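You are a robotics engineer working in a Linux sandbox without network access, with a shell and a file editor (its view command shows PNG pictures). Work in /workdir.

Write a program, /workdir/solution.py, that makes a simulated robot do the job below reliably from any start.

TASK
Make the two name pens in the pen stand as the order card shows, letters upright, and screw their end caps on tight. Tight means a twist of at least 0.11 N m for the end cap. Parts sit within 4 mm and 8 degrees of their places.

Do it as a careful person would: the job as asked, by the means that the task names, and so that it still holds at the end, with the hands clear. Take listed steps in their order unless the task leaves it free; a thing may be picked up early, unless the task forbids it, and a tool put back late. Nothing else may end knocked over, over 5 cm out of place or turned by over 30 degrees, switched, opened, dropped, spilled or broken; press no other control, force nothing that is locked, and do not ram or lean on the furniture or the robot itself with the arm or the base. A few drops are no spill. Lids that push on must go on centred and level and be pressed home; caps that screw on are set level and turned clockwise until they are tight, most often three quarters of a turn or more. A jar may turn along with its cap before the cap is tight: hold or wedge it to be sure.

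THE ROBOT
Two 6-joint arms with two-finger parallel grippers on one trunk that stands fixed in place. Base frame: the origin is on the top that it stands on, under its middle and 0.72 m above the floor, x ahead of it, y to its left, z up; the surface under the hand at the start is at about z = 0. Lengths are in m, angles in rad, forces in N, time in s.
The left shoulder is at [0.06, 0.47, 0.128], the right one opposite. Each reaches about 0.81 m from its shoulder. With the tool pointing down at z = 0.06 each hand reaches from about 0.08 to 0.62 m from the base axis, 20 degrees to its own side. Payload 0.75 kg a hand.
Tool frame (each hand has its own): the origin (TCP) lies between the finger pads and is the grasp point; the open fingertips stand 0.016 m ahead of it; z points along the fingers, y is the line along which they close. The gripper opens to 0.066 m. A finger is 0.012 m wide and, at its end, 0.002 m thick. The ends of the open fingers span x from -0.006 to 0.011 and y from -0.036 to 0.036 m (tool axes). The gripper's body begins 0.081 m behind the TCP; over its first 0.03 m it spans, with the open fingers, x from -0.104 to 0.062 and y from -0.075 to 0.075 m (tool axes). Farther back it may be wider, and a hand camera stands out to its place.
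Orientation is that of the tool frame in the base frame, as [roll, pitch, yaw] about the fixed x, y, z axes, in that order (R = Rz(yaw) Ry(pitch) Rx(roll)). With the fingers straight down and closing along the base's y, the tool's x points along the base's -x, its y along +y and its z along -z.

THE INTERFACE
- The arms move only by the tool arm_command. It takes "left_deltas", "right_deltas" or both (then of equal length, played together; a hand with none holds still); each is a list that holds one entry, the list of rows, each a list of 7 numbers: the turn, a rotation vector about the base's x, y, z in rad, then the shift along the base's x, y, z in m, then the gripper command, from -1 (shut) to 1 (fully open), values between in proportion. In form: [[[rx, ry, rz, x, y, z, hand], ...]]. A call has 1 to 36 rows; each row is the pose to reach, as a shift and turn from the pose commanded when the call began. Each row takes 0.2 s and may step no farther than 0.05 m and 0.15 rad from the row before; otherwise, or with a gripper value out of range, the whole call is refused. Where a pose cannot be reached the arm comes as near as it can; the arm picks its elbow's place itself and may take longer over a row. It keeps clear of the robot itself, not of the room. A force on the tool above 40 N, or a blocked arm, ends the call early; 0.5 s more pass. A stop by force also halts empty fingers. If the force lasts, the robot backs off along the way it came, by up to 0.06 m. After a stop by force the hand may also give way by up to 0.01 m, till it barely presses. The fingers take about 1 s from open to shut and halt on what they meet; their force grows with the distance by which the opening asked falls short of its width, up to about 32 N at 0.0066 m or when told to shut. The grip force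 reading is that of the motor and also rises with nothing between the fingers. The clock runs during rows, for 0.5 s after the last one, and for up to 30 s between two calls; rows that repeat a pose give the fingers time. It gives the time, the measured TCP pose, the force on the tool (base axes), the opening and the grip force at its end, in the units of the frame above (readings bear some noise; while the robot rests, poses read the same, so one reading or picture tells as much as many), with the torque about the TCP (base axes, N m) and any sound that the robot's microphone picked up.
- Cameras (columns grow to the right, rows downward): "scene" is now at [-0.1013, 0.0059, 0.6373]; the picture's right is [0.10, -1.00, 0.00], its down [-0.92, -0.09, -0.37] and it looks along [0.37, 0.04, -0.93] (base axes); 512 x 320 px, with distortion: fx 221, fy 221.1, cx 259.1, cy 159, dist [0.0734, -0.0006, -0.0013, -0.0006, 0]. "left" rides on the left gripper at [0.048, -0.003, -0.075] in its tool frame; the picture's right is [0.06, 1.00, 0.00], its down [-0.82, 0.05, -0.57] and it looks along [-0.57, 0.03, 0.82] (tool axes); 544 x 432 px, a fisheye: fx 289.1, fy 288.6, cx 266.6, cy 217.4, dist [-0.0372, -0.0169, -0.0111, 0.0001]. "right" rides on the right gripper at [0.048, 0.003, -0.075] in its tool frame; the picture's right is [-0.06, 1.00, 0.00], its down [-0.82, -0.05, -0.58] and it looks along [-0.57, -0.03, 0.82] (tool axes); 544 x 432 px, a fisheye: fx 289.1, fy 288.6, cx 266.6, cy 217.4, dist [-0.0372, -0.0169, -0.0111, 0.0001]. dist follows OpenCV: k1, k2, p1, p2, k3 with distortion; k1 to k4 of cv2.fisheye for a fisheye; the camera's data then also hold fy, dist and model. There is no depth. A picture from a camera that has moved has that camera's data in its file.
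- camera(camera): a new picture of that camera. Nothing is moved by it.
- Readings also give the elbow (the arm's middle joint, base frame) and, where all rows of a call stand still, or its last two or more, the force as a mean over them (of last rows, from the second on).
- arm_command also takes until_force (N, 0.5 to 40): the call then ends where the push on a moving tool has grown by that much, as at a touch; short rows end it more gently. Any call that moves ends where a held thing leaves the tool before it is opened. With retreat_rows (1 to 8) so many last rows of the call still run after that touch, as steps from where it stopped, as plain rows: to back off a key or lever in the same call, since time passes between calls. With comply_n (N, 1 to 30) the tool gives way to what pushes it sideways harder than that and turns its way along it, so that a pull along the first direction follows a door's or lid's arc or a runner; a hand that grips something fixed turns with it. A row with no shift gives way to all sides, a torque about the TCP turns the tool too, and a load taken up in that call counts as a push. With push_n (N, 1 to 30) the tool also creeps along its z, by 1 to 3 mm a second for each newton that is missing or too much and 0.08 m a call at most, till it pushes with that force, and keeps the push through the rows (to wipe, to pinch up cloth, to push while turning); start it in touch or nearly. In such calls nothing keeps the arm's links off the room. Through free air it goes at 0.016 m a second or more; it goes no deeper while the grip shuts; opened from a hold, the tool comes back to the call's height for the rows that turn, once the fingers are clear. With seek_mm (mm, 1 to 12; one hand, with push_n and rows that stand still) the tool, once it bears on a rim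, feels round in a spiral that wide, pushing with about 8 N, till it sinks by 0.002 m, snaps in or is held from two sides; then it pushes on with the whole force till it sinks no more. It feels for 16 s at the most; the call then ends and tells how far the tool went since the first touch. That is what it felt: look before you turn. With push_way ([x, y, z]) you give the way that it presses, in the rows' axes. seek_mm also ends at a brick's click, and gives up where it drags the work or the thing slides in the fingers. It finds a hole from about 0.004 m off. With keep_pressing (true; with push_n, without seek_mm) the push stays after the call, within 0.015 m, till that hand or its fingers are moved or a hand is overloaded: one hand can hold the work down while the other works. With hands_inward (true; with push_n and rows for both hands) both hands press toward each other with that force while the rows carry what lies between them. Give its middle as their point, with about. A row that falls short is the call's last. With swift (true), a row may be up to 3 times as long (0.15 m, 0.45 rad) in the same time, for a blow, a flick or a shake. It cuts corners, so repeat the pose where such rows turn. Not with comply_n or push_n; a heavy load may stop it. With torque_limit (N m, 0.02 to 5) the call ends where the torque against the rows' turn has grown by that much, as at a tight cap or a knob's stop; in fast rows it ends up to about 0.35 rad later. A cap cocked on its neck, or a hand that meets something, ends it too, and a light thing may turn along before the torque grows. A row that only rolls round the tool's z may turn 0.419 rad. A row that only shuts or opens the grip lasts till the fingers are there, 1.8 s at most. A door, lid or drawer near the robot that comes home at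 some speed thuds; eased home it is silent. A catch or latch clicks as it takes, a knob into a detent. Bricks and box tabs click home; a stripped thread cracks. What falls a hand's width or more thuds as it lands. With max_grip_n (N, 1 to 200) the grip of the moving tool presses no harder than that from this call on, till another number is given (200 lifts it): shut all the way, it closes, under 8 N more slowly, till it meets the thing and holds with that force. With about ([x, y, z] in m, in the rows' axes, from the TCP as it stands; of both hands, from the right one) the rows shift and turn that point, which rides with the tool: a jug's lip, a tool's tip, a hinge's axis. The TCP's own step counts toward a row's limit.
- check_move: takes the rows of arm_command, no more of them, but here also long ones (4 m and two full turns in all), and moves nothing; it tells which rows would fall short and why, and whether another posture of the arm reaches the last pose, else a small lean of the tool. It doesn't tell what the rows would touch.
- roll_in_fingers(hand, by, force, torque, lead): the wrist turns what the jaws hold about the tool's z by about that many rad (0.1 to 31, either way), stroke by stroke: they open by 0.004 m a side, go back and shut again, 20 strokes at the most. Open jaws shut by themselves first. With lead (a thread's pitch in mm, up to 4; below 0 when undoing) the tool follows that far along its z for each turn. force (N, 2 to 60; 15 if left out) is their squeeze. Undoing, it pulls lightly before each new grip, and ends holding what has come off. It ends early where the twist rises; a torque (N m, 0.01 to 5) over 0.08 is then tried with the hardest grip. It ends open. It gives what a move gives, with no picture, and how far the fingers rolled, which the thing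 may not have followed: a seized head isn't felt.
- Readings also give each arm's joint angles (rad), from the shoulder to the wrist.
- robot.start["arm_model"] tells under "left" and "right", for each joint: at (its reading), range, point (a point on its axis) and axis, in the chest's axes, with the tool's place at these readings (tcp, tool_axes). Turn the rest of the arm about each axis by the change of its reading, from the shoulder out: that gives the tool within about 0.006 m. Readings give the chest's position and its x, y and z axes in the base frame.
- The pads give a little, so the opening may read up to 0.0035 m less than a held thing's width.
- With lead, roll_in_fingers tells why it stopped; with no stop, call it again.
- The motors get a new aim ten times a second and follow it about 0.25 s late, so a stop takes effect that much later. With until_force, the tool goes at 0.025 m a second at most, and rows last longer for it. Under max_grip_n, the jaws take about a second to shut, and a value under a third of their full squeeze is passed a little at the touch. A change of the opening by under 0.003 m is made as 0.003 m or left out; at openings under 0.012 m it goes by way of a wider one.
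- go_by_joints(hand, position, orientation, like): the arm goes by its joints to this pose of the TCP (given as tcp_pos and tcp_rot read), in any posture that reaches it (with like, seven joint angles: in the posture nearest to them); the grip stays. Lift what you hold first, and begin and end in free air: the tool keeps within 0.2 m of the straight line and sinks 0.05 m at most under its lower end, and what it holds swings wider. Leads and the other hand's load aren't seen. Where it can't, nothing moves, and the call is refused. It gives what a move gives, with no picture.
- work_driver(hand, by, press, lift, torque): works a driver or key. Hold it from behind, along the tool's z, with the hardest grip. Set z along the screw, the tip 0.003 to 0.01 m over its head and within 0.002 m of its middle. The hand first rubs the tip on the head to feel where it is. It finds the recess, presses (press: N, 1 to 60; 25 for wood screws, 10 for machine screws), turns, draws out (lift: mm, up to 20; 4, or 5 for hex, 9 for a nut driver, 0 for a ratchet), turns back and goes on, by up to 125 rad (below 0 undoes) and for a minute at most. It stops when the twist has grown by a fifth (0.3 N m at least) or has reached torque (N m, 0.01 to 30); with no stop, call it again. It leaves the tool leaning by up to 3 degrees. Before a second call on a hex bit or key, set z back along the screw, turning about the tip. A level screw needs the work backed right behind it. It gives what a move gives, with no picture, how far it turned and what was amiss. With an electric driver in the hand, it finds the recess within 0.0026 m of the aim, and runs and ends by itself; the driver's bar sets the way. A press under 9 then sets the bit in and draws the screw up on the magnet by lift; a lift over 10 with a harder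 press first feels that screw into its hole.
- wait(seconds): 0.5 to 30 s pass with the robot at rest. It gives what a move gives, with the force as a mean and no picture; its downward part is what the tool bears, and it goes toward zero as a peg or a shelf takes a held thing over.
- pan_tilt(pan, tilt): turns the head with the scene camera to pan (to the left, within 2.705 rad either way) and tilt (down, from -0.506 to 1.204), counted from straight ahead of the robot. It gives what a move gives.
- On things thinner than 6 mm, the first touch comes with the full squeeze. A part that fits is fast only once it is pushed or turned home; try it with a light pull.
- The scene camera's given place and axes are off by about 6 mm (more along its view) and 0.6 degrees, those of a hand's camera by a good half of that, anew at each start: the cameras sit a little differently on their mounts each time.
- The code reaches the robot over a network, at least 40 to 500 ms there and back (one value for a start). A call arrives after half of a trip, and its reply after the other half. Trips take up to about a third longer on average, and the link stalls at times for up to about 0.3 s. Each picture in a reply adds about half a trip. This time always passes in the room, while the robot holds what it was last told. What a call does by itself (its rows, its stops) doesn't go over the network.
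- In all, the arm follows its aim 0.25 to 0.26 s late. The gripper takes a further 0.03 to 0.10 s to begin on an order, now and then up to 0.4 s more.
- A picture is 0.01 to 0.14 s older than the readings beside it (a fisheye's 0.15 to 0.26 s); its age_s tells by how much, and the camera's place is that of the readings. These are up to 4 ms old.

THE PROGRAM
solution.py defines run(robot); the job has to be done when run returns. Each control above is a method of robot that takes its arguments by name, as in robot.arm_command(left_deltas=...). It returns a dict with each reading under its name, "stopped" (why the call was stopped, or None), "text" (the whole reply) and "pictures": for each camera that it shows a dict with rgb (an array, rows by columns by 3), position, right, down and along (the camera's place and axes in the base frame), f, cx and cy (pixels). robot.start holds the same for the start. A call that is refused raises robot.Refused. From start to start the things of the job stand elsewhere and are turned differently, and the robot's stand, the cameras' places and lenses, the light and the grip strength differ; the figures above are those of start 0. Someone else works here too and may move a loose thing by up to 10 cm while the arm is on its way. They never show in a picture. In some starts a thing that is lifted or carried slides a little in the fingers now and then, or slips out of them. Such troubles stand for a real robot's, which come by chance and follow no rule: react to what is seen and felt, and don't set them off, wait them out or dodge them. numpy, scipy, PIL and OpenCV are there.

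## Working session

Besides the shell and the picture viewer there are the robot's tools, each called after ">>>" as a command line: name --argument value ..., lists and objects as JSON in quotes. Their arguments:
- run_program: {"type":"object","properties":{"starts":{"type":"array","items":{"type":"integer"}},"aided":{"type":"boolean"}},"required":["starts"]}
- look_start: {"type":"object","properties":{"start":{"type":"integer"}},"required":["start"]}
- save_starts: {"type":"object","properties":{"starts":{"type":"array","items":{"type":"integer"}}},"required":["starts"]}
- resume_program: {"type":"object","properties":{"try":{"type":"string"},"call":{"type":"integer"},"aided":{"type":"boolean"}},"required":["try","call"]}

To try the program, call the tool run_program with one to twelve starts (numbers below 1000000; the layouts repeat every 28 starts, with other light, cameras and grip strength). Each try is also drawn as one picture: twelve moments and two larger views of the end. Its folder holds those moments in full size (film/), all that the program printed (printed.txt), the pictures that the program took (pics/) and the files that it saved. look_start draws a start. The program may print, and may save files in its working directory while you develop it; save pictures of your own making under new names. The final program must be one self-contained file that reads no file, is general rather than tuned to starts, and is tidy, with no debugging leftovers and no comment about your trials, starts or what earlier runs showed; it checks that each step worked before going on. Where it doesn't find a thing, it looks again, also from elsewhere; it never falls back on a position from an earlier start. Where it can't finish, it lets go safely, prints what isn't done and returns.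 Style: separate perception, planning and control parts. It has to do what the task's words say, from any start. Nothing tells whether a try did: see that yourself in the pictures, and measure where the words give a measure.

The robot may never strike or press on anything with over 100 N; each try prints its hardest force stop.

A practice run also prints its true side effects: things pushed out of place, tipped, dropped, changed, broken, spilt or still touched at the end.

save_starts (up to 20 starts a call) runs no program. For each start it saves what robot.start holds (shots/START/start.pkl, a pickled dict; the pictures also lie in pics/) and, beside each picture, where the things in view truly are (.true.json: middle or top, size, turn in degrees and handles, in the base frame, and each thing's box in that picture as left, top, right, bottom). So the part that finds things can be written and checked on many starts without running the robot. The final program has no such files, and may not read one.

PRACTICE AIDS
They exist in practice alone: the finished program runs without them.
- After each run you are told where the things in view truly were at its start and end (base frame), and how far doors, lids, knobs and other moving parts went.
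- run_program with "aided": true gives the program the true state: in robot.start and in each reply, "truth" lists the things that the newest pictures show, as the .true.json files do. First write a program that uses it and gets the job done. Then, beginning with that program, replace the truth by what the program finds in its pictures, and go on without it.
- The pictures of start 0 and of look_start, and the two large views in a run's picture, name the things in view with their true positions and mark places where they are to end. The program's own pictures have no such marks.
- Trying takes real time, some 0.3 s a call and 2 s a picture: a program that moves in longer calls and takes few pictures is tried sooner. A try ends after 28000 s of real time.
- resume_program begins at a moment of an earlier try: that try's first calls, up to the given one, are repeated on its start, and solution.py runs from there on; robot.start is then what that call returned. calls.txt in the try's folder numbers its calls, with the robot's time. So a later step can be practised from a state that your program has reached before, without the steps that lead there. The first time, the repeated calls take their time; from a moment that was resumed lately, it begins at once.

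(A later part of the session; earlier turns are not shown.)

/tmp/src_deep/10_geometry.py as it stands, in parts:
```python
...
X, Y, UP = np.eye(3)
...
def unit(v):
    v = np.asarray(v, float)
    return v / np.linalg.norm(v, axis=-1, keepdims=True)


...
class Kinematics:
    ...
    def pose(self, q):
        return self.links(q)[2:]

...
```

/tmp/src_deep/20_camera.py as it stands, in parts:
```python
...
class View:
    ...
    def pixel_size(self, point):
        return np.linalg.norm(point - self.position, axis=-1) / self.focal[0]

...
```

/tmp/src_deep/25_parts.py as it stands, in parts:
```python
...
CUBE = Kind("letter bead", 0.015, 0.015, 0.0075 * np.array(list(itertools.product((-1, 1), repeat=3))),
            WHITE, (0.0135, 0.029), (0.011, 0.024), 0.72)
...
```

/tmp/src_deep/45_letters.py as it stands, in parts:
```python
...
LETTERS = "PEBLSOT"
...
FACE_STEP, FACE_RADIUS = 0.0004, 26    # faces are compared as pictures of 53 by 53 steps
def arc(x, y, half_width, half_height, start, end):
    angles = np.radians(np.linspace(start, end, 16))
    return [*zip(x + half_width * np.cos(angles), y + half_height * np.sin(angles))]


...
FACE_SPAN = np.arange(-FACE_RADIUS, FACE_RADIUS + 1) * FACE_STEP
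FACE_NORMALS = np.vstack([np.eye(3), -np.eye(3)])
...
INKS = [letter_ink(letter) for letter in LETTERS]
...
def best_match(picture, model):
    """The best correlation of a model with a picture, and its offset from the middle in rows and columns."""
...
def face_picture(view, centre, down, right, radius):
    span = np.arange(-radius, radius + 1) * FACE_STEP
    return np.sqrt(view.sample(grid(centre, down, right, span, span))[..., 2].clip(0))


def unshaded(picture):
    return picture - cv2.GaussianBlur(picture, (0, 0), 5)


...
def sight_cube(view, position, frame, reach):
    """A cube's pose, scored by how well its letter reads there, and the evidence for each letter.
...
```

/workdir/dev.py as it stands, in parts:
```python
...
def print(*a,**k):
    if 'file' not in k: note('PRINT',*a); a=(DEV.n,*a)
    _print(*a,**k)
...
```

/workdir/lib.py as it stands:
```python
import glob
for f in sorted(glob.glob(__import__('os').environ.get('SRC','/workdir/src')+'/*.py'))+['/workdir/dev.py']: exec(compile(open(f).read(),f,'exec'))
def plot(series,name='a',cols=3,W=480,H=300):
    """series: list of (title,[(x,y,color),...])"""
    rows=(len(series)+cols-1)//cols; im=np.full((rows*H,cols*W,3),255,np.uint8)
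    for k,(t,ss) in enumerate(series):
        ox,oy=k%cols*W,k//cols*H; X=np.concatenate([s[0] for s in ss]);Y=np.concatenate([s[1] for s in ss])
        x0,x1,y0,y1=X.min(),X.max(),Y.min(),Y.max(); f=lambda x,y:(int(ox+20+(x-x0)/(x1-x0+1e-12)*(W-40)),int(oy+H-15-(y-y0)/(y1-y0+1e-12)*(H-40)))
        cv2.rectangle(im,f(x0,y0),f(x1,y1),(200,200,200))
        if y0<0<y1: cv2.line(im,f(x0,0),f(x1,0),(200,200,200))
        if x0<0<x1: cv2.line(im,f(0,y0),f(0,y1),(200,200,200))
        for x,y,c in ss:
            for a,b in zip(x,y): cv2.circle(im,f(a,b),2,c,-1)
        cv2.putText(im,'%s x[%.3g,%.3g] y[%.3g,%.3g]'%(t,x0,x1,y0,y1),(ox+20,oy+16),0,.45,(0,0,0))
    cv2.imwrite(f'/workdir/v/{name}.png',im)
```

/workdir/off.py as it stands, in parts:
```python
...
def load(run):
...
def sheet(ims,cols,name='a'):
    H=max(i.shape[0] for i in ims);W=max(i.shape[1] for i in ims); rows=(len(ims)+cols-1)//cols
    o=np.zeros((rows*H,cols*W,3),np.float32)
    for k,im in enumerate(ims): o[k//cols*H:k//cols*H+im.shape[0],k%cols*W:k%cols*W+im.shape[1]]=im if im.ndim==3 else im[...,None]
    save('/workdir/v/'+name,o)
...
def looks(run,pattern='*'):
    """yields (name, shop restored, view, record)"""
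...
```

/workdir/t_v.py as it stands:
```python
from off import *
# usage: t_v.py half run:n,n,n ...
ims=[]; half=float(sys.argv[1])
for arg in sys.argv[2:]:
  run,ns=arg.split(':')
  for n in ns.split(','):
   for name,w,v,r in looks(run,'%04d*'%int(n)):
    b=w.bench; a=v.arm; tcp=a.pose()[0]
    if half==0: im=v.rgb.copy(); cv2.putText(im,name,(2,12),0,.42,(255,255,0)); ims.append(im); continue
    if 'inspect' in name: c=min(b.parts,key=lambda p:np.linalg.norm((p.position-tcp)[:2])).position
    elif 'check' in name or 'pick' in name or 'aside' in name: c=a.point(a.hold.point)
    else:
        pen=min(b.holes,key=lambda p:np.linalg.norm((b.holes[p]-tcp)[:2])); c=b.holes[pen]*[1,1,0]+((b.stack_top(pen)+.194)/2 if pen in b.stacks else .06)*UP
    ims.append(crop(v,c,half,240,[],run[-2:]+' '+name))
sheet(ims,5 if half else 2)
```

>>> run_program --starts '[103,104,106,107,108,110,112,113,116,120,122,126]'

```text
start 103: the program ran to its end; ended at 1215 s after 842 calls; force stops 0; side effects: none; picture: runs/068_start103/film.png
truly, at the start (base frame, m): teal pen middle [0.322, -0.123, 0.006], turned 179.0 degrees; letter bead middle [0.374, 0.113, 0.008], turned 135.0 degrees; letter bead middle [0.259, 0.325, 0.008], turned -35.0 degrees; letter bead middle [0.473, 0.109, 0.008], turned 48.0 degrees; letter bead middle [0.342, 0.059, 0.008], turned -107.0 degrees; letter bead middle [0.133, 0.093, 0.008], turned 18.0 degrees; letter bead middle [0.165, -0.078, 0.008], turned 112.0 degrees; pink round bead middle [0.181, -0.278, 0.007], turned 83.0 degrees; purple pen middle [0.378, -0.183, 0.006], turned 179.0 degrees; yellow round bead middle [0.469, -0.185, 0.011], turned -146.0 degrees; letter bead middle [0.158, 0.194, 0.008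], turned -90.0 degrees; letter bead middle [0.312, 0.298, 0.008], turned 85.0 degrees; letter bead middle [0.388, 0.229, 0.008], turned 12.0 degrees; letter bead middle [0.431, 0.46, 0.008], turned 9.0 degrees; yellow round bead middle [0.243, -0.344, 0.011], turned -108.0 degrees; end cap middle [0.071, -0.22, 0.007], turned 44.0 degrees
truly, at the end (base frame, m): teal pen middle [0.272, 0.146, 0.099], turned 146.0 degrees; letter bead middle [0.272, 0.146, 0.091], turned 146.0 degrees; letter bead middle [0.273, 0.146, 0.106], turned 146.0 degrees; letter bead middle [0.273, 0.146, 0.136], turned 58.0 degrees; letter bead middle [0.273, 0.146, 0.121], turned -34.0 degrees; letter bead middle [0.274, 0.146, 0.151], turned -124.0 degrees; letter bead middle [0.274, 0.146, 0.166], turned 56.0 degrees; pink round bead middle [0.274, 0.146, 0.181], turned 155.0 degrees; purple pen middle [0.269, 0.057, 0.099], turned -118.0 degrees; yellow round bead middle [0.268, 0.058, 0.177], turned 172.0 degrees; letter bead middle [0.269, 0.057, 0.113], turned -117.0 degrees; letter bead middle [0.269, 0.058, 0.143], turned -27.0 degrees; letter bead middle [0.269, 0.057, 0.128], turned 153.0 degrees; letter bead middle [0.269, 0.058, 0.158], turned -117.0 degrees; yellow round bead middle [0.269, 0.056, 0.095], turned 14.0 degrees; end cap middle [0.269, 0.059, 0.196], turned -101.0 degrees
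842 calls 842 t 1214.5 real 1742

start 104: the program ran to its end; ended at 1188 s after 879 calls; force stops 0; side effects: none; picture: runs/068_start104/film.png
truly, at the start (base frame, m): teal pen middle [0.318, -0.343, 0.006], turned -179.0 degrees; letter bead middle [0.196, 0.096, 0.008], turned 113.0 degrees; letter bead middle [0.194, -0.084, 0.008], turned -93.0 degrees; letter bead middle [0.19, 0.049, 0.008], turned -119.0 degrees; letter bead middle [0.176, -0.216, 0.008], turned 43.0 degrees; letter bead middle [0.315, 0.011, 0.008], turned 148.0 degrees; letter bead middle [0.215, 0.196, 0.008], turned -127.0 degrees; pink round bead middle [0.131, -0.045, 0.007], turned 57.0 degrees; purple pen middle [0.366, -0.39, 0.006], turned 172.0 degrees; yellow round bead middle [0.385, -0.155, 0.011], turned -94.0 degrees; letter bead middle [0.323, 0.199, 0.008], turned 115.0 degrees; letter bead middle [0.133, 0.31, 0.008], turned 24.0 degrees; letter bead middle [0.232, 0.06, 0.008], turned -15.0 degrees; letter bead middle [0.442, -0.217, 0.008], turned -29.0 degrees; yellow round bead middle [0.387, 0.006, 0.011], turned 54.0 degrees; end cap middle [0.212, -0.303, 0.007], turned 47.0 degrees
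truly, at the end (base frame, m): teal pen middle [0.269, -0.056, 0.099], turned 113.0 degrees; letter bead middle [0.268, -0.058, 0.151], turned -60.0 degrees; letter bead middle [0.269, -0.057, 0.106], turned 130.0 degrees; letter bead middle [0.269, -0.057, 0.136], turned 40.0 degrees; letter bead middle [0.269, -0.057, 0.121], turned 40.0 degrees; letter bead middle [0.269, -0.056, 0.091], turned 134.0 degrees; letter bead middle [0.268, -0.058, 0.166], turned -43.0 degrees; pink round bead middle [0.268, -0.058, 0.181], turned 83.0 degrees; purple pen middle [0.272, -0.145, 0.099], turned -91.0 degrees; yellow round bead middle [0.272, -0.145, 0.095], turned -137.0 degrees; letter bead middle [0.273, -0.144, 0.113], turned 166.0 degrees; letter bead middle [0.274, -0.144, 0.143], turned 67.0 degrees; letter bead middle [0.273, -0.144, 0.128], turned -97.0 degrees; letter bead middle [0.274, -0.144, 0.158], turned 65.0 degrees; yellow round bead middle [0.275, -0.145, 0.177], turned 33.0 degrees; end cap middle [0.275, -0.145, 0.196], turned -155.0 degrees
879 calls 879 t 1188.0 real 1684

start 106: the program ran to its end; ended at 1311 s after 961 calls; force stops 0; side effects: none; picture: runs/068_start106/film.png
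truly, at the start (base frame, m): teal pen middle [0.191, -0.128, 0.006], turned 160.0 degrees; letter bead middle [0.286, 0.499, 0.008], turned 119.0 degrees; letter bead middle [0.148, 0.076, 0.008], turned -78.0 degrees; letter bead middle [0.062, 0.204, 0.008], turned 47.0 degrees; letter bead middle [0.35, 0.063, 0.008], turned -143.0 degrees; letter bead middle [0.288, 0.29, 0.008], turned 100.0 degrees; letter bead middle [0.407, 0.09, 0.008], turned 154.0 degrees; pink round bead middle [0.443, 0.12, 0.007], turned -81.0 degrees; purple pen middle [0.34, -0.188, 0.006], turned 161.0 degrees; yellow round bead middle [0.103, -0.202, 0.011], turned 82.0 degrees; letter bead middle [0.354, 0.105, 0.008], turned -148.0 degrees; letter bead middle [0.282, 0.375, 0.008], turned -145.0 degrees; letter bead middle [0.139, 0.122, 0.008], turned 172.0 degrees; letter bead middle [0.243, 0.278, 0.008], turned 155.0 degrees; yellow round bead middle [0.494, -0.231, 0.011], turned -149.0 degrees; end cap middle [0.117, -0.116, 0.007], turned 39.0 degrees
truly, at the end (base frame, m): teal pen middle [0.271, 0.142, 0.099], turned -67.0 degrees; letter bead middle [0.272, 0.142, 0.091], turned -68.0 degrees; letter bead middle [0.272, 0.141, 0.106], turned -68.0 degrees; letter bead middle [0.272, 0.141, 0.121], turned -69.0 degrees; letter bead middle [0.273, 0.14, 0.136], turned 111.0 degrees; letter bead middle [0.273, 0.139, 0.151], turned -158.0 degrees; letter bead middle [0.273, 0.139, 0.166], turned 23.0 degrees; pink round bead middle [0.274, 0.138, 0.181], turned 164.0 degrees; purple pen middle [0.271, 0.055, 0.099], turned -117.0 degrees; yellow round bead middle [0.271, 0.055, 0.095], turned -78.0 degrees; letter bead middle [0.271, 0.055, 0.113], turned -27.0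 degrees; letter bead middle [0.271, 0.055, 0.128], turned -23.0 degrees; letter bead middle [0.271, 0.055, 0.143], turned 158.0 degrees; letter bead middle [0.271, 0.055, 0.158], turned 72.0 degrees; yellow round bead middle [0.272, 0.055, 0.177], turned 161.0 degrees; end cap middle [0.271, 0.055, 0.196], turned -152.0 degrees
253 Trouble with the teal pen: the letter bead is not where it was
960 calls 960 t 1311.4 real 1849

start 107: the program ran to its end; ended at 1098 s after 860 calls; force stops 0; side effects: none; picture: runs/068_start107/film.png
truly, at the start (base frame, m): teal pen middle [0.245, -0.202, 0.006], turned -149.0 degrees; letter bead middle [0.197, 0.526, 0.008], turned -61.0 degrees; letter bead middle [0.316, 0.279, 0.008], turned 80.0 degrees; letter bead middle [0.036, 0.277, 0.008], turned -9.0 degrees; letter bead middle [0.323, -0.012, 0.008], turned 57.0 degrees; letter bead middle [0.255, 0.372, 0.008], turned 151.0 degrees; letter bead middle [0.415, 0.212, 0.008], turned -156.0 degrees; pink round bead middle [0.381, 0.066, 0.007], turned -93.0 degrees; purple pen middle [0.397, -0.107, 0.006], turned -157.0 degrees; yellow round bead middle [0.335, -0.356, 0.011], turned 173.0 degrees; letter bead middle [0.269, 0.256, 0.008], turned 37.0 degrees; letter bead middle [0.115, 0.171, 0.008], turned -107.0 degrees; letter bead middle [0.183, 0.093, 0.008], turned -142.0 degrees; letter bead middle [0.157, 0.168, 0.008], turned -166.0 degrees; yellow round bead middle [0.123, 0.074, 0.011], turned 68.0 degrees; end cap middle [0.087, 0.114, 0.007], turned -92.0 degrees
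truly, at the end (base frame, m): teal pen middle [0.27, 0.144, 0.099], turned 151.0 degrees; letter bead middle [0.269, 0.142, 0.151], turned -120.0 degrees; letter bead middle [0.27, 0.143, 0.106], turned 151.0 degrees; letter bead middle [0.27, 0.143, 0.136], turned -119.0 degrees; letter bead middle [0.27, 0.143, 0.121], turned 58.0 degrees; letter bead middle [0.27, 0.144, 0.091], turned -119.0 degrees; letter bead middle [0.27, 0.142, 0.166], turned 150.0 degrees; pink round bead middle [0.269, 0.142, 0.181], turned -29.0 degrees; purple pen middle [0.27, 0.057, 0.099], turned -117.0 degrees; yellow round bead middle [0.27, 0.057, 0.095], turned -73.0 degrees; letter bead middle [0.27, 0.057, 0.113], turned 152.0 degrees; letter bead middle [0.269, 0.057, 0.143], turned -118.0 degrees; letter bead middle [0.269, 0.058, 0.128], turned 154.0 degrees; letter bead middle [0.269, 0.058, 0.158], turned 154.0 degrees; yellow round bead middle [0.269, 0.058, 0.177], turned -35.0 degrees; end cap middle [0.27, 0.142, 0.196], turned -32.0 degrees
860 calls 860 t 1097.9 real 1554

start 108: the program ran to its end; ended at 1226 s after 935 calls; force stops 0; side effects: none; picture: runs/068_start108/film.png
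truly, at the start (base frame, m): teal pen middle [0.314, -0.146, 0.006], turned 180.0 degrees; letter bead middle [0.281, 0.411, 0.008], turned 48.0 degrees; letter bead middle [0.189, 0.086, 0.008], turned 4.0 degrees; letter bead middle [0.363, 0.127, 0.008], turned 149.0 degrees; letter bead middle [0.405, 0.217, 0.008], turned -37.0 degrees; letter bead middle [0.381, 0.261, 0.008], turned -4.0 degrees; letter bead middle [0.484, 0.305, 0.008], turned -74.0 degrees; pink round bead middle [0.375, -0.074, 0.007], turned -146.0 degrees; purple pen middle [0.432, -0.169, 0.006], turned -170.0 degrees; yellow round bead middle [0.148, -0.209, 0.011], turned -160.0 degrees; letter bead middle [0.151, 0.136, 0.008], turned 136.0 degrees; letter bead middle [0.289, 0.484, 0.008], turned -49.0 degrees; letter bead middle [0.112, 0.097, 0.008], turned -89.0 degrees; letter bead middle [0.35, 0.055, 0.008], turned 162.0 degrees; yellow round bead middle [0.067, 0.065, 0.011], turned 107.0 degrees; end cap middle [0.192, -0.175, 0.007], turned 29.0 degrees
truly, at the end (base frame, m): teal pen middle [0.272, 0.146, 0.099], turned 150.0 degrees; letter bead middle [0.272, 0.146, 0.091], turned 67.0 degrees; letter bead middle [0.271, 0.146, 0.106], turned -110.0 degrees; letter bead middle [0.272, 0.147, 0.121], turned -112.0 degrees; letter bead middle [0.273, 0.147, 0.136], turned -114.0 degrees; letter bead middle [0.273, 0.147, 0.151], turned -114.0 degrees; letter bead middle [0.273, 0.147, 0.166], turned -24.0 degrees; pink round bead middle [0.274, 0.147, 0.181], turned -150.0 degrees; purple pen middle [0.27, 0.057, 0.099], turned -117.0 degrees; yellow round bead middle [0.27, 0.056, 0.095], turned -118.0 degrees; letter bead middle [0.27, 0.057, 0.113], turned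 58.0 degrees; letter bead middle [0.27, 0.057, 0.128], turned 151.0 degrees; letter bead middle [0.27, 0.057, 0.143], turned 61.0 degrees; letter bead middle [0.27, 0.058, 0.158], turned -118.0 degrees; yellow round bead middle [0.27, 0.058, 0.177], turned -122.0 degrees; end cap middle [0.27, 0.058, 0.196], turned 15.0 degrees
384 Trouble with the teal pen: the end cap is not where it was
935 calls 935 t 1226.0 real 1746

start 110: the program ran to its end; ended at 1255 s after 853 calls; force stops 0; side effects: none; picture: runs/068_start110/film.png
truly, at the start (base frame, m): teal pen middle [0.257, -0.271, 0.006], turned -174.0 degrees; letter bead middle [0.238, 0.174, 0.008], turned -143.0 degrees; letter bead middle [0.137, 0.079, 0.008], turned 140.0 degrees; letter bead middle [0.126, 0.272, 0.008], turned -95.0 degrees; letter bead middle [0.177, 0.159, 0.008], turned 10.0 degrees; letter bead middle [0.269, 0.245, 0.008], turned 177.0 degrees; letter bead middle [0.033, 0.106, 0.008], turned 12.0 degrees; pink round bead middle [0.326, -0.403, 0.007], turned 23.0 degrees; purple pen middle [0.302, -0.27, 0.006], turned -178.0 degrees; yellow round bead middle [0.468, -0.184, 0.011], turned -15.0 degrees; letter bead middle [0.15, -0.001, 0.008], turned -132.0 degrees; letter bead middle [0.224, 0.086, 0.008], turned 64.0 degrees; letter bead middle [0.402, 0.113, 0.008], turned 106.0 degrees; letter bead middle [0.087, 0.346, 0.008], turned -155.0 degrees; yellow round bead middle [0.137, -0.085, 0.011], turned 61.0 degrees; end cap middle [0.167, -0.251, 0.007], turned -50.0 degrees
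truly, at the end (base frame, m): teal pen middle [0.219, -0.005, 0.099], turned -76.0 degrees; letter bead middle [0.219, -0.005, 0.091], turned -91.0 degrees; letter bead middle [0.219, -0.005, 0.106], turned 174.0 degrees; letter bead middle [0.217, -0.004, 0.136], turned -9.0 degrees; letter bead middle [0.218, -0.004, 0.121], turned 78.0 degrees; letter bead middle [0.217, -0.004, 0.151], turned -98.0 degrees; letter bead middle [0.217, -0.004, 0.166], turned 82.0 degrees; pink round bead middle [0.217, -0.004, 0.181], turned -111.0 degrees; purple pen middle [0.221, -0.096, 0.099], turned -73.0 degrees; yellow round bead middle [0.221, -0.096, 0.177], turned -112.0 degrees; letter bead middle [0.22, -0.096, 0.113], turned -2.0 degrees; letter bead middle [0.22, -0.096, 0.143], turned 88.0 degrees; letter bead middle [0.22, -0.096, 0.128], turned -2.0 degrees; letter bead middle [0.221, -0.097, 0.158], turned -93.0 degrees; yellow round bead middle [0.221, -0.096, 0.095], turned 88.0 degrees; end cap middle [0.221, -0.097, 0.196], turned 56.0 degrees
853 calls 853 t 1254.5 real 1764

start 112: the program ran to its end; ended at 1378 s after 922 calls; force stops 0; side effects: none; picture: runs/068_start112/film.png
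truly, at the start (base frame, m): teal pen middle [0.368, -0.226, 0.006], turned 173.0 degrees; letter bead middle [0.049, 0.136, 0.008], turned 105.0 degrees; letter bead middle [0.133, 0.189, 0.008], turned -135.0 degrees; letter bead middle [0.295, 0.088, 0.008], turned -47.0 degrees; letter bead middle [0.175, -0.178, 0.008], turned -177.0 degrees; letter bead middle [0.401, 0.13, 0.008], turned -148.0 degrees; letter bead middle [0.347, 0.007, 0.008], turned 174.0 degrees; pink round bead middle [0.201, -0.214, 0.007], turned 149.0 degrees; purple pen middle [0.273, -0.285, 0.006], turned -179.0 degrees; yellow round bead middle [0.308, -0.123, 0.011], turned -80.0 degrees; letter bead middle [0.323, 0.271, 0.008], turned -86.0 degrees; letter bead middle [0.051, 0.262, 0.008], turned -26.0 degrees; letter bead middle [0.301, 0.178, 0.008], turned -137.0 degrees; letter bead middle [0.181, 0.118, 0.008], turned 99.0 degrees; yellow round bead middle [-0.058, -0.122, 0.011], turned 151.0 degrees; end cap middle [0.039, -0.21, 0.007], turned -137.0 degrees
truly, at the end (base frame, m): teal pen middle [0.22, -0.007, 0.099], turned 165.0 degrees; letter bead middle [0.22, -0.007, 0.091], turned 178.0 degrees; letter bead middle [0.22, -0.007, 0.106], turned 84.0 degrees; letter bead middle [0.219, -0.007, 0.121], turned -5.0 degrees; letter bead middle [0.219, -0.008, 0.136], turned 175.0 degrees; letter bead middle [0.219, -0.008, 0.151], turned 85.0 degrees; letter bead middle [0.219, -0.008, 0.166], turned 173.0 degrees; pink round bead middle [0.219, -0.009, 0.181], turned 158.0 degrees; purple pen middle [0.221, -0.095, 0.099], turned -69.0 degrees; yellow round bead middle [0.223, -0.094, 0.177], turned -115.0 degrees; letter bead middle [0.222, -0.094, 0.113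], turned 85.0 degrees; letter bead middle [0.222, -0.094, 0.143], turned 82.0 degrees; letter bead middle [0.222, -0.094, 0.128], turned 82.0 degrees; letter bead middle [0.222, -0.094, 0.158], turned 82.0 degrees; yellow round bead middle [0.222, -0.094, 0.095], turned -115.0 degrees; end cap middle [0.223, -0.094, 0.196], turned -67.0 degrees
754 Trouble with the teal pen: the bead sticks on its rod
922 calls 922 t 1377.4 real 1929

start 113: the program ran to its end; ended at 1166 s after 898 calls; force stops 0; side effects: none; picture: runs/068_start113/film.png
truly, at the start (base frame, m): teal pen middle [0.244, -0.199, 0.006], turned -158.0 degrees; letter bead middle [0.21, -0.037, 0.008], turned -32.0 degrees; letter bead middle [0.387, 0.169, 0.008], turned -5.0 degrees; letter bead middle [0.224, 0.273, 0.008], turned -66.0 degrees; letter bead middle [0.187, 0.24, 0.008], turned -58.0 degrees; letter bead middle [0.107, 0.281, 0.008], turned 12.0 degrees; letter bead middle [0.302, 0.225, 0.008], turned 51.0 degrees; pink round bead middle [0.372, -0.062, 0.007], turned -135.0 degrees; purple pen middle [0.349, -0.314, 0.006], turned -162.0 degrees; yellow round bead middle [0.13, -0.085, 0.011], turned 174.0 degrees; letter bead middle [0.39, 0.004, 0.008], turned -59.0 degrees; letter bead middle [0.112, 0.019, 0.008], turned 10.0 degrees; letter bead middle [0.104, 0.199, 0.008], turned 16.0 degrees; letter bead middle [0.092, -0.041, 0.008], turned -58.0 degrees; yellow round bead middle [0.528, -0.238, 0.011], turned -158.0 degrees; end cap middle [0.088, -0.252, 0.007], turned -42.0 degrees
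truly, at the end (base frame, m): teal pen middle [0.272, 0.048, 0.099], turned -166.0 degrees; letter bead middle [0.274, 0.05, 0.151], turned -76.0 degrees; letter bead middle [0.272, 0.048, 0.106], turned -74.0 degrees; letter bead middle [0.274, 0.05, 0.136], turned 15.0 degrees; letter bead middle [0.273, 0.049, 0.121], turned -166.0 degrees; letter bead middle [0.272, 0.047, 0.091], turned 16.0 degrees; letter bead middle [0.275, 0.051, 0.166], turned -76.0 degrees; pink round bead middle [0.276, 0.051, 0.18], turned -59.0 degrees; purple pen middle [0.27, -0.044, 0.099], turned -69.0 degrees; yellow round bead middle [0.27, -0.043, 0.095], turned 87.0 degrees; letter bead middle [0.271, -0.043, 0.113], turned -83.0 degrees; letter bead middle [0.271, -0.043, 0.128], turned -78.0 degrees; letter bead middle [0.271, -0.043, 0.143], turned -80.0 degrees; letter bead middle [0.271, -0.043, 0.158], turned -168.0 degrees; yellow round bead middle [0.271, -0.043, 0.177], turned -56.0 degrees; end cap middle [0.271, -0.043, 0.196], turned 51.0 degrees
898 calls 898 t 1166.4 real 1736

start 116: the program ran to its end; ended at 1281 s after 971 calls; force stops 0; side effects: none; picture: runs/068_start116/film.png
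truly, at the start (base frame, m): teal pen middle [0.248, -0.245, 0.006], turned 170.0 degrees; letter bead middle [0.121, 0.101, 0.008], turned 24.0 degrees; letter bead middle [0.393, 0.076, 0.008], turned -20.0 degrees; letter bead middle [0.012, 0.178, 0.008], turned 119.0 degrees; letter bead middle [0.116, 0.044, 0.008], turned 71.0 degrees; letter bead middle [0.216, 0.448, 0.008], turned 130.0 degrees; letter bead middle [0.398, -0.174, 0.008], turned -142.0 degrees; pink round bead middle [0.257, 0.132, 0.007], turned -130.0 degrees; purple pen middle [0.332, -0.265, 0.006], turned 171.0 degrees; yellow round bead middle [0.377, 0.024, 0.011], turned 40.0 degrees; letter bead middle [0.313, 0.354, 0.008], turned -69.0 degrees; letter bead middle [0.182, 0.334, 0.008], turned 176.0 degrees; letter bead middle [0.305, 0.229, 0.008], turned 179.0 degrees; letter bead middle [0.461, 0.115, 0.008], turned -110.0 degrees; yellow round bead middle [0.427, -0.24, 0.011], turned 167.0 degrees; end cap middle [0.164, -0.065, 0.007], turned -82.0 degrees
truly, at the end (base frame, m): teal pen middle [0.268, 0.043, 0.099], turned -162.0 degrees; letter bead middle [0.268, 0.044, 0.091], turned 108.0 degrees; letter bead middle [0.268, 0.043, 0.106], turned -4.0 degrees; letter bead middle [0.267, 0.043, 0.136], turned 18.0 degrees; letter bead middle [0.268, 0.043, 0.121], turned -162.0 degrees; letter bead middle [0.267, 0.042, 0.151], turned -72.0 degrees; letter bead middle [0.266, 0.042, 0.166], turned 19.0 degrees; pink round bead middle [0.266, 0.042, 0.181], turned -18.0 degrees; purple pen middle [0.27, -0.046, 0.099], turned -66.0 degrees; yellow round bead middle [0.27, -0.046, 0.095], turned 60.0 degrees; letter bead middle [0.271, -0.047, 0.113], turned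 92.0 degrees; letter bead middle [0.271, -0.047, 0.143], turned 3.0 degrees; letter bead middle [0.271, -0.047, 0.128], turned 0.0 degrees; letter bead middle [0.271, -0.047, 0.158], turned -176.0 degrees; yellow round bead middle [0.27, -0.047, 0.177], turned -122.0 degrees; end cap middle [0.27, -0.047, 0.196], turned -125.0 degrees
971 calls 971 t 1280.9 real 1827

start 120: the program ran to its end; ended at 1386 s after 885 calls; force stops 0; side effects: none; picture: runs/068_start120/film.png
truly, at the start (base frame, m): teal pen middle [0.254, -0.219, 0.006], turned 170.0 degrees; letter bead middle [0.32, 0.339, 0.008], turned -28.0 degrees; letter bead middle [0.364, 0.079, 0.008], turned 11.0 degrees; letter bead middle [0.102, 0.048, 0.008], turned -76.0 degrees; letter bead middle [-0.029, 0.231, 0.008], turned 118.0 degrees; letter bead middle [0.369, 0.039, 0.008], turned 7.0 degrees; letter bead middle [0.32, -0.145, 0.008], turned -99.0 degrees; pink round bead middle [0.062, 0.163, 0.007], turned -174.0 degrees; purple pen middle [0.351, -0.273, 0.006], turned -165.0 degrees; yellow round bead middle [0.086, -0.139, 0.011], turned -137.0 degrees; letter bead middle [0.082, -0.024, 0.008], turned 123.0 degrees; letter bead middle [0.219, 0.353, 0.008], turned 146.0 degrees; letter bead middle [0.14, -0.114, 0.008], turned -146.0 degrees; letter bead middle [0.349, 0.003, 0.008], turned 5.0 degrees; yellow round bead middle [0.192, -0.264, 0.011], turned 113.0 degrees; end cap middle [0.03, -0.233, 0.007], turned 152.0 degrees
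truly, at the end (base frame, m): teal pen middle [0.222, 0.045, 0.099], turned -107.0 degrees; letter bead middle [0.222, 0.045, 0.091], turned 149.0 degrees; letter bead middle [0.222, 0.045, 0.106], turned -24.0 degrees; letter bead middle [0.223, 0.045, 0.136], turned -24.0 degrees; letter bead middle [0.222, 0.045, 0.121], turned -118.0 degrees; letter bead middle [0.223, 0.045, 0.151], turned 65.0 degrees; letter bead middle [0.224, 0.044, 0.166], turned -114.0 degrees; pink round bead middle [0.224, 0.045, 0.181], turned 119.0 degrees; purple pen middle [0.217, -0.044, 0.099], turned -89.0 degrees; yellow round bead middle [0.217, -0.044, 0.095], turned 103.0 degrees; letter bead middle [0.216, -0.044, 0.113], turned 69.0 degrees; letter bead middle [0.215, -0.044, 0.143], turned -22.0 degrees; letter bead middle [0.216, -0.044, 0.128], turned -112.0 degrees; letter bead middle [0.214, -0.043, 0.158], turned 66.0 degrees; yellow round bead middle [0.213, -0.043, 0.177], turned 12.0 degrees; end cap middle [0.225, 0.045, 0.196], turned -34.0 degrees
734 Trouble with the purple pen: the yellow bead is not where it was
885 calls 885 t 1385.6 real 1892

start 122: the program ran to its end; ended at 1347 s after 958 calls; force stops 0; side effects: none; picture: runs/068_start122/film.png
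truly, at the start (base frame, m): teal pen middle [0.32, -0.245, 0.006], turned -178.0 degrees; letter bead middle [0.176, 0.092, 0.008], turned -146.0 degrees; letter bead middle [0.398, 0.055, 0.008], turned -120.0 degrees; letter bead middle [0.3, 0.15, 0.008], turned 170.0 degrees; letter bead middle [0.382, -0.16, 0.008], turned 90.0 degrees; letter bead middle [0.342, 0.193, 0.008], turned 152.0 degrees; letter bead middle [0.195, -0.033, 0.008], turned -119.0 degrees; pink round bead middle [0.09, -0.106, 0.007], turned 19.0 degrees; purple pen middle [0.366, -0.298, 0.006], turned -177.0 degrees; yellow round bead middle [0.271, -0.357, 0.011], turned 127.0 degrees; letter bead middle [0.42, -0.084, 0.008], turned 78.0 degrees; letter bead middle [0.398, 0.229, 0.008], turned 90.0 degrees; letter bead middle [0.189, 0.317, 0.008], turned 94.0 degrees; letter bead middle [0.387, 0.276, 0.008], turned 102.0 degrees; yellow round bead middle [0.349, -0.01, 0.011], turned 79.0 degrees; end cap middle [0.137, -0.196, 0.007], turned 74.0 degrees
truly, at the end (base frame, m): teal pen middle [0.273, 0.046, 0.099], turned -158.0 degrees; letter bead middle [0.272, 0.046, 0.091], turned 117.0 degrees; letter bead middle [0.273, 0.046, 0.106], turned -72.0 degrees; letter bead middle [0.273, 0.046, 0.121], turned -165.0 degrees; letter bead middle [0.274, 0.047, 0.136], turned -79.0 degrees; letter bead middle [0.275, 0.046, 0.151], turned 11.0 degrees; letter bead middle [0.275, 0.047, 0.166], turned -171.0 degrees; pink round bead middle [0.276, 0.047, 0.181], turned 103.0 degrees; purple pen middle [0.268, -0.044, 0.099], turned -79.0 degrees; yellow round bead middle [0.267, -0.043, 0.177], turned -127.0 degrees; letter bead middle [0.268, -0.044, 0.113], turned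 172.0 degrees; letter bead middle [0.268, -0.043, 0.143], turned -96.0 degrees; letter bead middle [0.268, -0.044, 0.128], turned 168.0 degrees; letter bead middle [0.267, -0.043, 0.158], turned 172.0 degrees; yellow round bead middle [0.268, -0.044, 0.095], turned -3.0 degrees; end cap middle [0.277, 0.047, 0.196], turned -153.0 degrees
389 Trouble with the purple pen: the bead sticks on its rod
958 calls 958 t 1347.0 real 1836

start 126: the program ran to its end; ended at 1164 s after 787 calls; force stops 0; side effects: none; picture: runs/068_start126/film.png
truly, at the start (base frame, m): teal pen middle [0.31, -0.254, 0.006], turned 178.0 degrees; letter bead middle [0.31, 0.178, 0.008], turned 101.0 degrees; letter bead middle [0.361, 0.226, 0.008], turned 16.0 degrees; letter bead middle [0.449, 0.143, 0.008], turned 173.0 degrees; letter bead middle [0.359, 0.036, 0.008], turned -1.0 degrees; letter bead middle [0.288, 0.301, 0.008], turned -105.0 degrees; letter bead middle [0.065, -0.099, 0.008], turned -28.0 degrees; pink round bead middle [0.35, 0.116, 0.007], turned 68.0 degrees; purple pen middle [0.367, -0.307, 0.006], turned 171.0 degrees; yellow round bead middle [0.346, -0.116, 0.011], turned 82.0 degrees; letter bead middle [0.094, 0.021, 0.008], turned -107.0 degrees; letter bead middle [0.403, -0.087, 0.008], turned 67.0 degrees; letter bead middle [0.21, 0.27, 0.008], turned 153.0 degrees; letter bead middle [0.453, 0.079, 0.008], turned -15.0 degrees; yellow round bead middle [0.433, -0.279, 0.011], turned -40.0 degrees; end cap middle [0.084, -0.206, 0.007], turned 39.0 degrees
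truly, at the end (base frame, m): teal pen middle [0.271, 0.043, 0.099], turned -116.0 degrees; letter bead middle [0.271, 0.044, 0.091], turned 177.0 degrees; letter bead middle [0.27, 0.044, 0.106], turned 87.0 degrees; letter bead middle [0.271, 0.043, 0.136], turned 86.0 degrees; letter bead middle [0.271, 0.043, 0.151], turned 87.0 degrees; letter bead middle [0.271, 0.042, 0.166], turned -93.0 degrees; pink round bead middle [0.272, 0.042, 0.181], turned 156.0 degrees; purple pen middle [0.273, -0.047, 0.099], turned -77.0 degrees; yellow round bead middle [0.346, -0.116, 0.011], turned 82.0 degrees; letter bead middle [0.274, -0.047, 0.113], turned 179.0 degrees; letter bead middle [0.275, -0.049, 0.128], turned 87.0 degrees; letter bead middle [0.275, -0.048, 0.143], turned 0.0 degrees; letter bead middle [0.191, -0.038, 0.008], turned -167.0 degrees; yellow round bead middle [0.273, -0.047, 0.095], turned -122.0 degrees; end cap middle [0.084, -0.206, 0.007], turned 39.0 degrees; end cap middle [0.272, 0.042, 0.196], turned -79.0 degrees
705 Trouble with the purple pen: stopped in row 25 (left hand): the held thing left the tool; the commanded pose is now the measured one
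747 Trouble with the purple pen: the letter bead lies otherwise than planned for
752 Trouble with the purple pen: the letter bead is not where it was
766 Trouble with the purple pen: the letter bead is not where it was
779 Trouble with the purple pen: the letter bead lies otherwise than planned for
784 Trouble with the purple pen: the letter bead is not where it was
787 Not done on the purple pen: letter bead S, yellow bead, end cap, tightening the cap
787 calls 787 t 1163.9 real 1435
```

```bash
cd /workdir; awk '$1>=688' runs/068_start126/log.txt | cut -c1-170; ls runs/068_start126/looks | awk -F_ '$1>=700' | tr '\n' ' '; python3 t_v.py 0.025 068_start126:747,752,766,779,784; echo; for r in 112:754 122:389; do awk -v n=${r#*:} '$1>=n-14 && $1<=n+3' runs/068_start${r%:*}/log.txt | cut -c1-120; done
```

```text
690 stack 0.73 0.80 [ 4.2 -2.9  0. ] [0.7 0.1 0. ]
690 ===== purple pen letter bead S t 984
690 plan letter bead S left 2.5 [0.452, 0.08, 0.008] False
693 inspect letter bead 2.58 [ 0.4 -0.3  0. ] 2.6 [0. 0. 1.]
695 inspect letter bead 2.45 [0.1 0.2 0. ] 2.4 [0. 0. 1.]
700 inspect letter bead 2.14 [-0.  -0.3  0. ] 2.1 [0. 0. 1.]
701 grip 0.0138 [-0.  -0.3  0.4]
703 hold 0.67 [-0.1  0.1 -0.1] -0.21
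703 aside [120.   20.    7.5]
705 STOP stopped in row 25 (left hand): the held thing left the tool; the commanded pose is now the measured one
705 PRINT Trouble with the purple pen: stopped in row 25 (left hand): the held thing left the tool; the commanded pose is now the measured one
741 ===== purple pen letter bead S t 1068
741 plan letter bead S right 1.4 [0.189, -0.037, 0.008] True
747 inspect letter bead 2.06 [-0.2 -0.3  0. ] 2.1 [ 0.2 -1.   0. ]
747 PRINT Trouble with the purple pen: the letter bead lies otherwise than planned for
748 ===== purple pen letter bead S t 1081
748 plan letter bead S right 7.3 [0.189, -0.037, 0.008] False
752 inspect letter bead 0.84 [0.8 0.4 0. ] 0.8 [ 0.2 -1.   0. ]
752 PRINT Trouble with the purple pen: the letter bead is not where it was
763 ===== purple pen letter bead S t 1115
763 plan letter bead S right 2.4 [0.19, -0.036, 0.007] True
766 inspect letter bead 0.03 [-4.1 -1.   0. ] 0.0 [0. 0. 1.]
766 PRINT Trouble with the purple pen: the letter bead is not where it was
776 ===== purple pen letter bead S t 1141
776 plan letter bead S right 2.9 [0.19, -0.036, 0.008] True
779 inspect letter bead 2.02 [-1.  -0.3  0. ] 2.0 [ 0.2 -1.   0. ]
779 PRINT Trouble with the purple pen: the letter bead lies otherwise than planned for
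780 ===== purple pen letter bead S t 1146
780 plan letter bead S right 9.1 [0.189, -0.037, 0.008] False
784 inspect letter bead 0.91 [0.5 0.3 0. ] 0.9 [ 0.2 -1.   0. ]
784 PRINT Trouble with the purple pen: the letter bead is not where it was
787 PRINT Not done on the purple pen: letter bead S, yellow bead, end cap, tightening the cap
787 PRINT calls 787 t 1163.9 real 1435
0700_inspect_left.pkl 0703_pick_left.pkl 0711_tour_left.pkl 0714_tour_left.pkl 0717_tour_left.pkl 0720_tour_left.pkl 0723_tour_left.pkl 0726_tour_left.pkl 0729_tour_left.pkl 0732_tour_left.pkl 0735_tour_left.pkl 0738_tour_left.pkl 0741_tour_left.pkl 0747_inspect_right.pkl 0752_inspect_right.pkl 0756_tour_right.pkl 0759_tour_right.pkl 0763_tour_right.pkl 0766_inspect_right.pkl 0770_tour_right.pkl 0773_tour_right.pkl 0776_tour_right.pkl 0779_inspect_right.pkl 0784_inspect_right.pkl 
741 hold 0.69 [-0.  -0.1 -0. ] -0.21
748 hold 0.69 [ 0.2 -0.   0.1] -0.28
750 tip 0.65 [  2.8  -4.6 147.4] [-0.3 -0.   0. ]
752 over [-0.1 -0.9  4.7]
753 dip [ 0.4  1.5 -4.7]
754 low [ 1.6  2.1 -5.7] 0.015000000000000017
754 PRINT Trouble with the teal pen: the bead sticks on its rod
756 aside [160. 140.   7.]
375 dip [1.1 0.5 0.6]
380 hold 0.68 [ 0.9 -0.   0.5] -0.11
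382 tip 0.62 [  8.1  -2.4 147.6] [0. 0. 0.]
387 over [ 0.2 -0.2  4.7]
388 dip [ 1.3  1.2 -7.2]
389 low [  3.2   1.7 -10.3] 0.023000000000000024
389 PRINT Trouble with the purple pen: the bead sticks on its rod
391 aside [ 140. -120.   11.]
```

View /workdir/v/a.png

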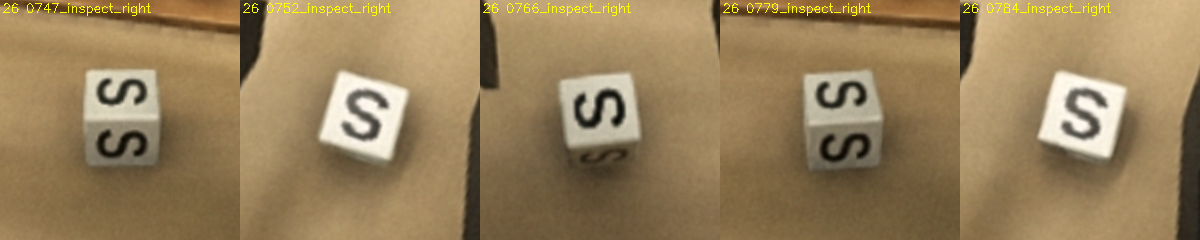

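```bash
cd /workdir && cp -r src old/src_068 && cat > t_mean.py <<'EOF'
from off import *
from multiprocessing import Pool
def one(run):
    out=[]
    for name,w,v,r in looks(run,'*inspect*'):
        tcp=v.arm.pose()[0]
        if not w.bench.parts: continue
        p=min(w.bench.parts,key=lambda p:np.linalg.norm(np.cross(p.position-tcp,UP)))
        if p.kind is not CUBE or p.frame[2,2]<.9: continue
        f,l=sight_cube(v,p.position,p.frame,.004)
        if f.score<1.3 or f.frame[2,2]<.9: continue
        k=int((l+p.letters).argmax()); sight=unit(v.position-f.position); pixel=v.pixel_size(f.position)
        for nrm in FACE_NORMALS@f.frame.T:
            if abs(nrm[2])<.5 and nrm@sight>.6:
                right=np.cross(UP,nrm); c=f.position+nrm*.0075
                pic=face_picture(v,c,-UP,right,17); pic=unshaded(np.minimum(pic,np.percentile(pic[4:-4,4:-4],80)))
                blurs=[0.6*pixel/FACE_STEP/np.linalg.norm(np.cross(sight,way)) for way in (right,UP)]
                out.append((k,pic,blurs))
    return out
if __name__=='__main__':
    R=sum(Pool(2).map(one,[os.path.basename(d) for d in glob.glob('runs/06[58]_*')]),[]); pickle.dump(R,open('faces2.pkl','wb'))
EOF
OMP_NUM_THREADS=1 python3 t_mean.py; cat > t_mean2.py <<'EOF'
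from off import *
R=pickle.load(open('faces2.pkl','rb')); top=[];bot=[]
def model(ink,b): return unshaded(cv2.GaussianBlur(-ink,(0,0),b[0],sigmaY=b[1])[9:-9,9:-9])
if __name__=='__main__':
  for k,L in enumerate(LETTERS):
    acc=0; sc=[]; fl=[]; own=[r for r in R if r[0]==k]
    for _,pic,b in own:
        m=model(INKS[k],b); s,o=best_match(pic,m[3:-3,3:-3]); sc.append(s); fl.append(best_match(pic,np.ascontiguousarray(m[::-1,::-1][3:-3,3:-3]))[0]); acc=acc+ndimage.shift(pic/pic.std(),-o,order=3,mode='nearest')
    print(L,len(own),np.percentile(np.array(sc)*100,[5,50,95]),'flipped',np.percentile((np.array(sc)-fl)*100,[0,50]))
    n=lambda x:cv2.resize((x-x.min())/np.ptp(x)*255,None,fx=4,fy=4,interpolation=cv2.INTER_CUBIC)
    top.append(n(acc)); bot.append(n(model(INKS[k],np.mean([r[2] for r in own],0))))
  sheet(top+bot,7)
EOF
python3 t_mean2.py
```

```text
0 P 55 [80.1 83.3 86.8] flipped [35.5 41.2]
0 E 106 [81.7 85.4 89.8] flipped [22.9 27.5]
0 B 99 [77.5 82.4 85.5] flipped [4.3 8.3]
0 L 52 [90.1 93.  94.5] flipped [70.7 76.2]
0 S 54 [69.8 76.4 80.8] flipped [0.9 3. ]
0 O 108 [89.3 91.8 93.9] flipped [-0.2  0. ]
0 T 55 [86.  91.9 94.2] flipped [13.9 36.2]
```

View /workdir/v/a.png

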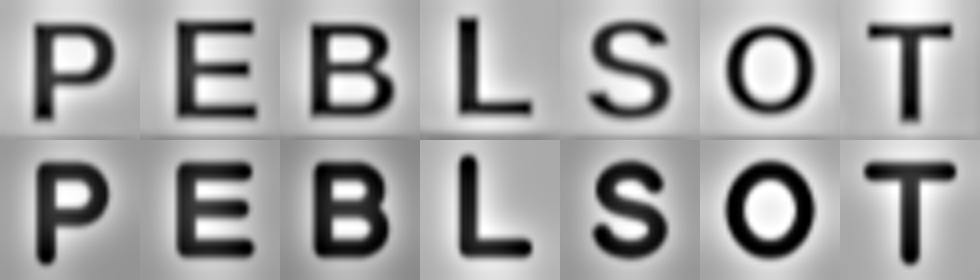

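```bash
cd /workdir && cat > t_font.py <<'EOF'
from t_mean2 import *
from scipy.optimize import minimize
F={
"P":(lambda a:[[(a[0],a[1]),(a[0],a[2]),*arc(a[3],a[2]-a[5],a[4],a[5],90,-90),(a[0],a[2]-2*a[5])]],[-2.4,-4.2,3.7,0.9,2.5,2.2]),
"E":(lambda a:[[(a[0],a[2]),(a[1],a[2]),(a[1],-a[2]),(a[3],-a[2])],[(a[1],a[4]),(a[5],a[4])]],[3.3,-2.4,3.7,3.5,.1,3.0]),
"B":(lambda a:[[(a[0],a[2]),(a[0],a[1]),*arc(a[3],(a[1]+a[2])/2,a[4],(a[1]-a[2])/2,90,-90),(a[0],a[2])],[(a[0],a[2]),(a[0],-a[1]),*arc(a[5],(a[2]-a[1])/2,a[6],(a[1]+a[2])/2,-90,90)]],[-2.7,3.7,.1,.8,2.2,1.1,2.4]),
"L":(lambda a:[[(a[0],a[1]),(a[0],a[2]),(a[3],a[2])]],[-2.2,4.2,-3.7,3.3]),
"S":(lambda a:[arc(a[0],a[1],a[2],a[3],a[4]*20,a[5]*20)+arc(0,a[6],a[7],a[8],a[9]*20,a[10]*20)],[0,2.0,2.8,1.8,.75,12.75,-1.9,3.2,1.9,3.75,-8.5]),
"O":(lambda a:[arc(0,0,a[0],a[1],0,180)+arc(0,0,a[0],a[1],180,360)],[3.6,3.8]),
"T":(lambda a:[[(-a[0],a[1]),(a[0],a[1])],[(0,a[1]),(0,a[2])]],[3.6,3.7,-4.2])}
def ink_of(st,th):
    ink=np.zeros((8*len(FACE_SPAN),)*2,np.uint8)
    for s in st: cv2.polylines(ink,[((np.array(s)*[1,-1.04]*0.001/FACE_STEP+FACE_RADIUS+0.5)*8).astype(np.int32)],False,1,thickness=int(8*th/FACE_STEP))
    return cv2.resize(ink.astype(np.float32),None,fx=1/8,fy=1/8,interpolation=cv2.INTER_AREA)
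for th in (.0015,):
  for k,L in enumerate(LETTERS):
    own=[r for r in R if r[0]==k][::3][:20]; f,a0=F[L]; a0=np.array(a0)
    def cost(a,th=th):
        ink=ink_of(f(a),th); return -np.mean([best_match(p,model(ink,b)[3:-3,3:-3])[0] for _,p,b in own])+.0005*((a-a0)**2).sum()
    r=minimize(cost,a0,method='Nelder-Mead',options=dict(initial_simplex=np.vstack([a0,a0+.35*np.eye(len(a0))]),maxfev=900,xatol=.02,fatol=1e-4))
    print(L,r.x,'%.3f'%-r.fun,['%.3f'%-cost(r.x,t) for t in (.0012,.0018)])
EOF
OMP_NUM_THREADS=1 python3 t_font.py
```

```text
0 P [-2.5 -4.2  3.8  1.1  2.6  2.3] 0.936 ['0.902', '0.928']
0 E [ 3.7 -2.4  4.   3.8 -0.1  3.3] 0.925 ['0.903', '0.907']
0 B [-2.9  3.9  0.2  0.8  2.2  1.1  2.5] 0.926 ['0.913', '0.907']
0 L [-2.3  4.3 -3.9  3.4] 0.935 ['0.899', '0.930']
0 S [-0.   2.2  3.   1.9  1.  12.3 -2.1  3.3  2.1  3.6 -8.3] 0.937 ['0.925', '0.918']
0 O [3.6 3.8] 0.947 ['0.940', '0.926']
0 T [ 3.5  3.9 -4.1] 0.931 ['0.892', '0.922']
```

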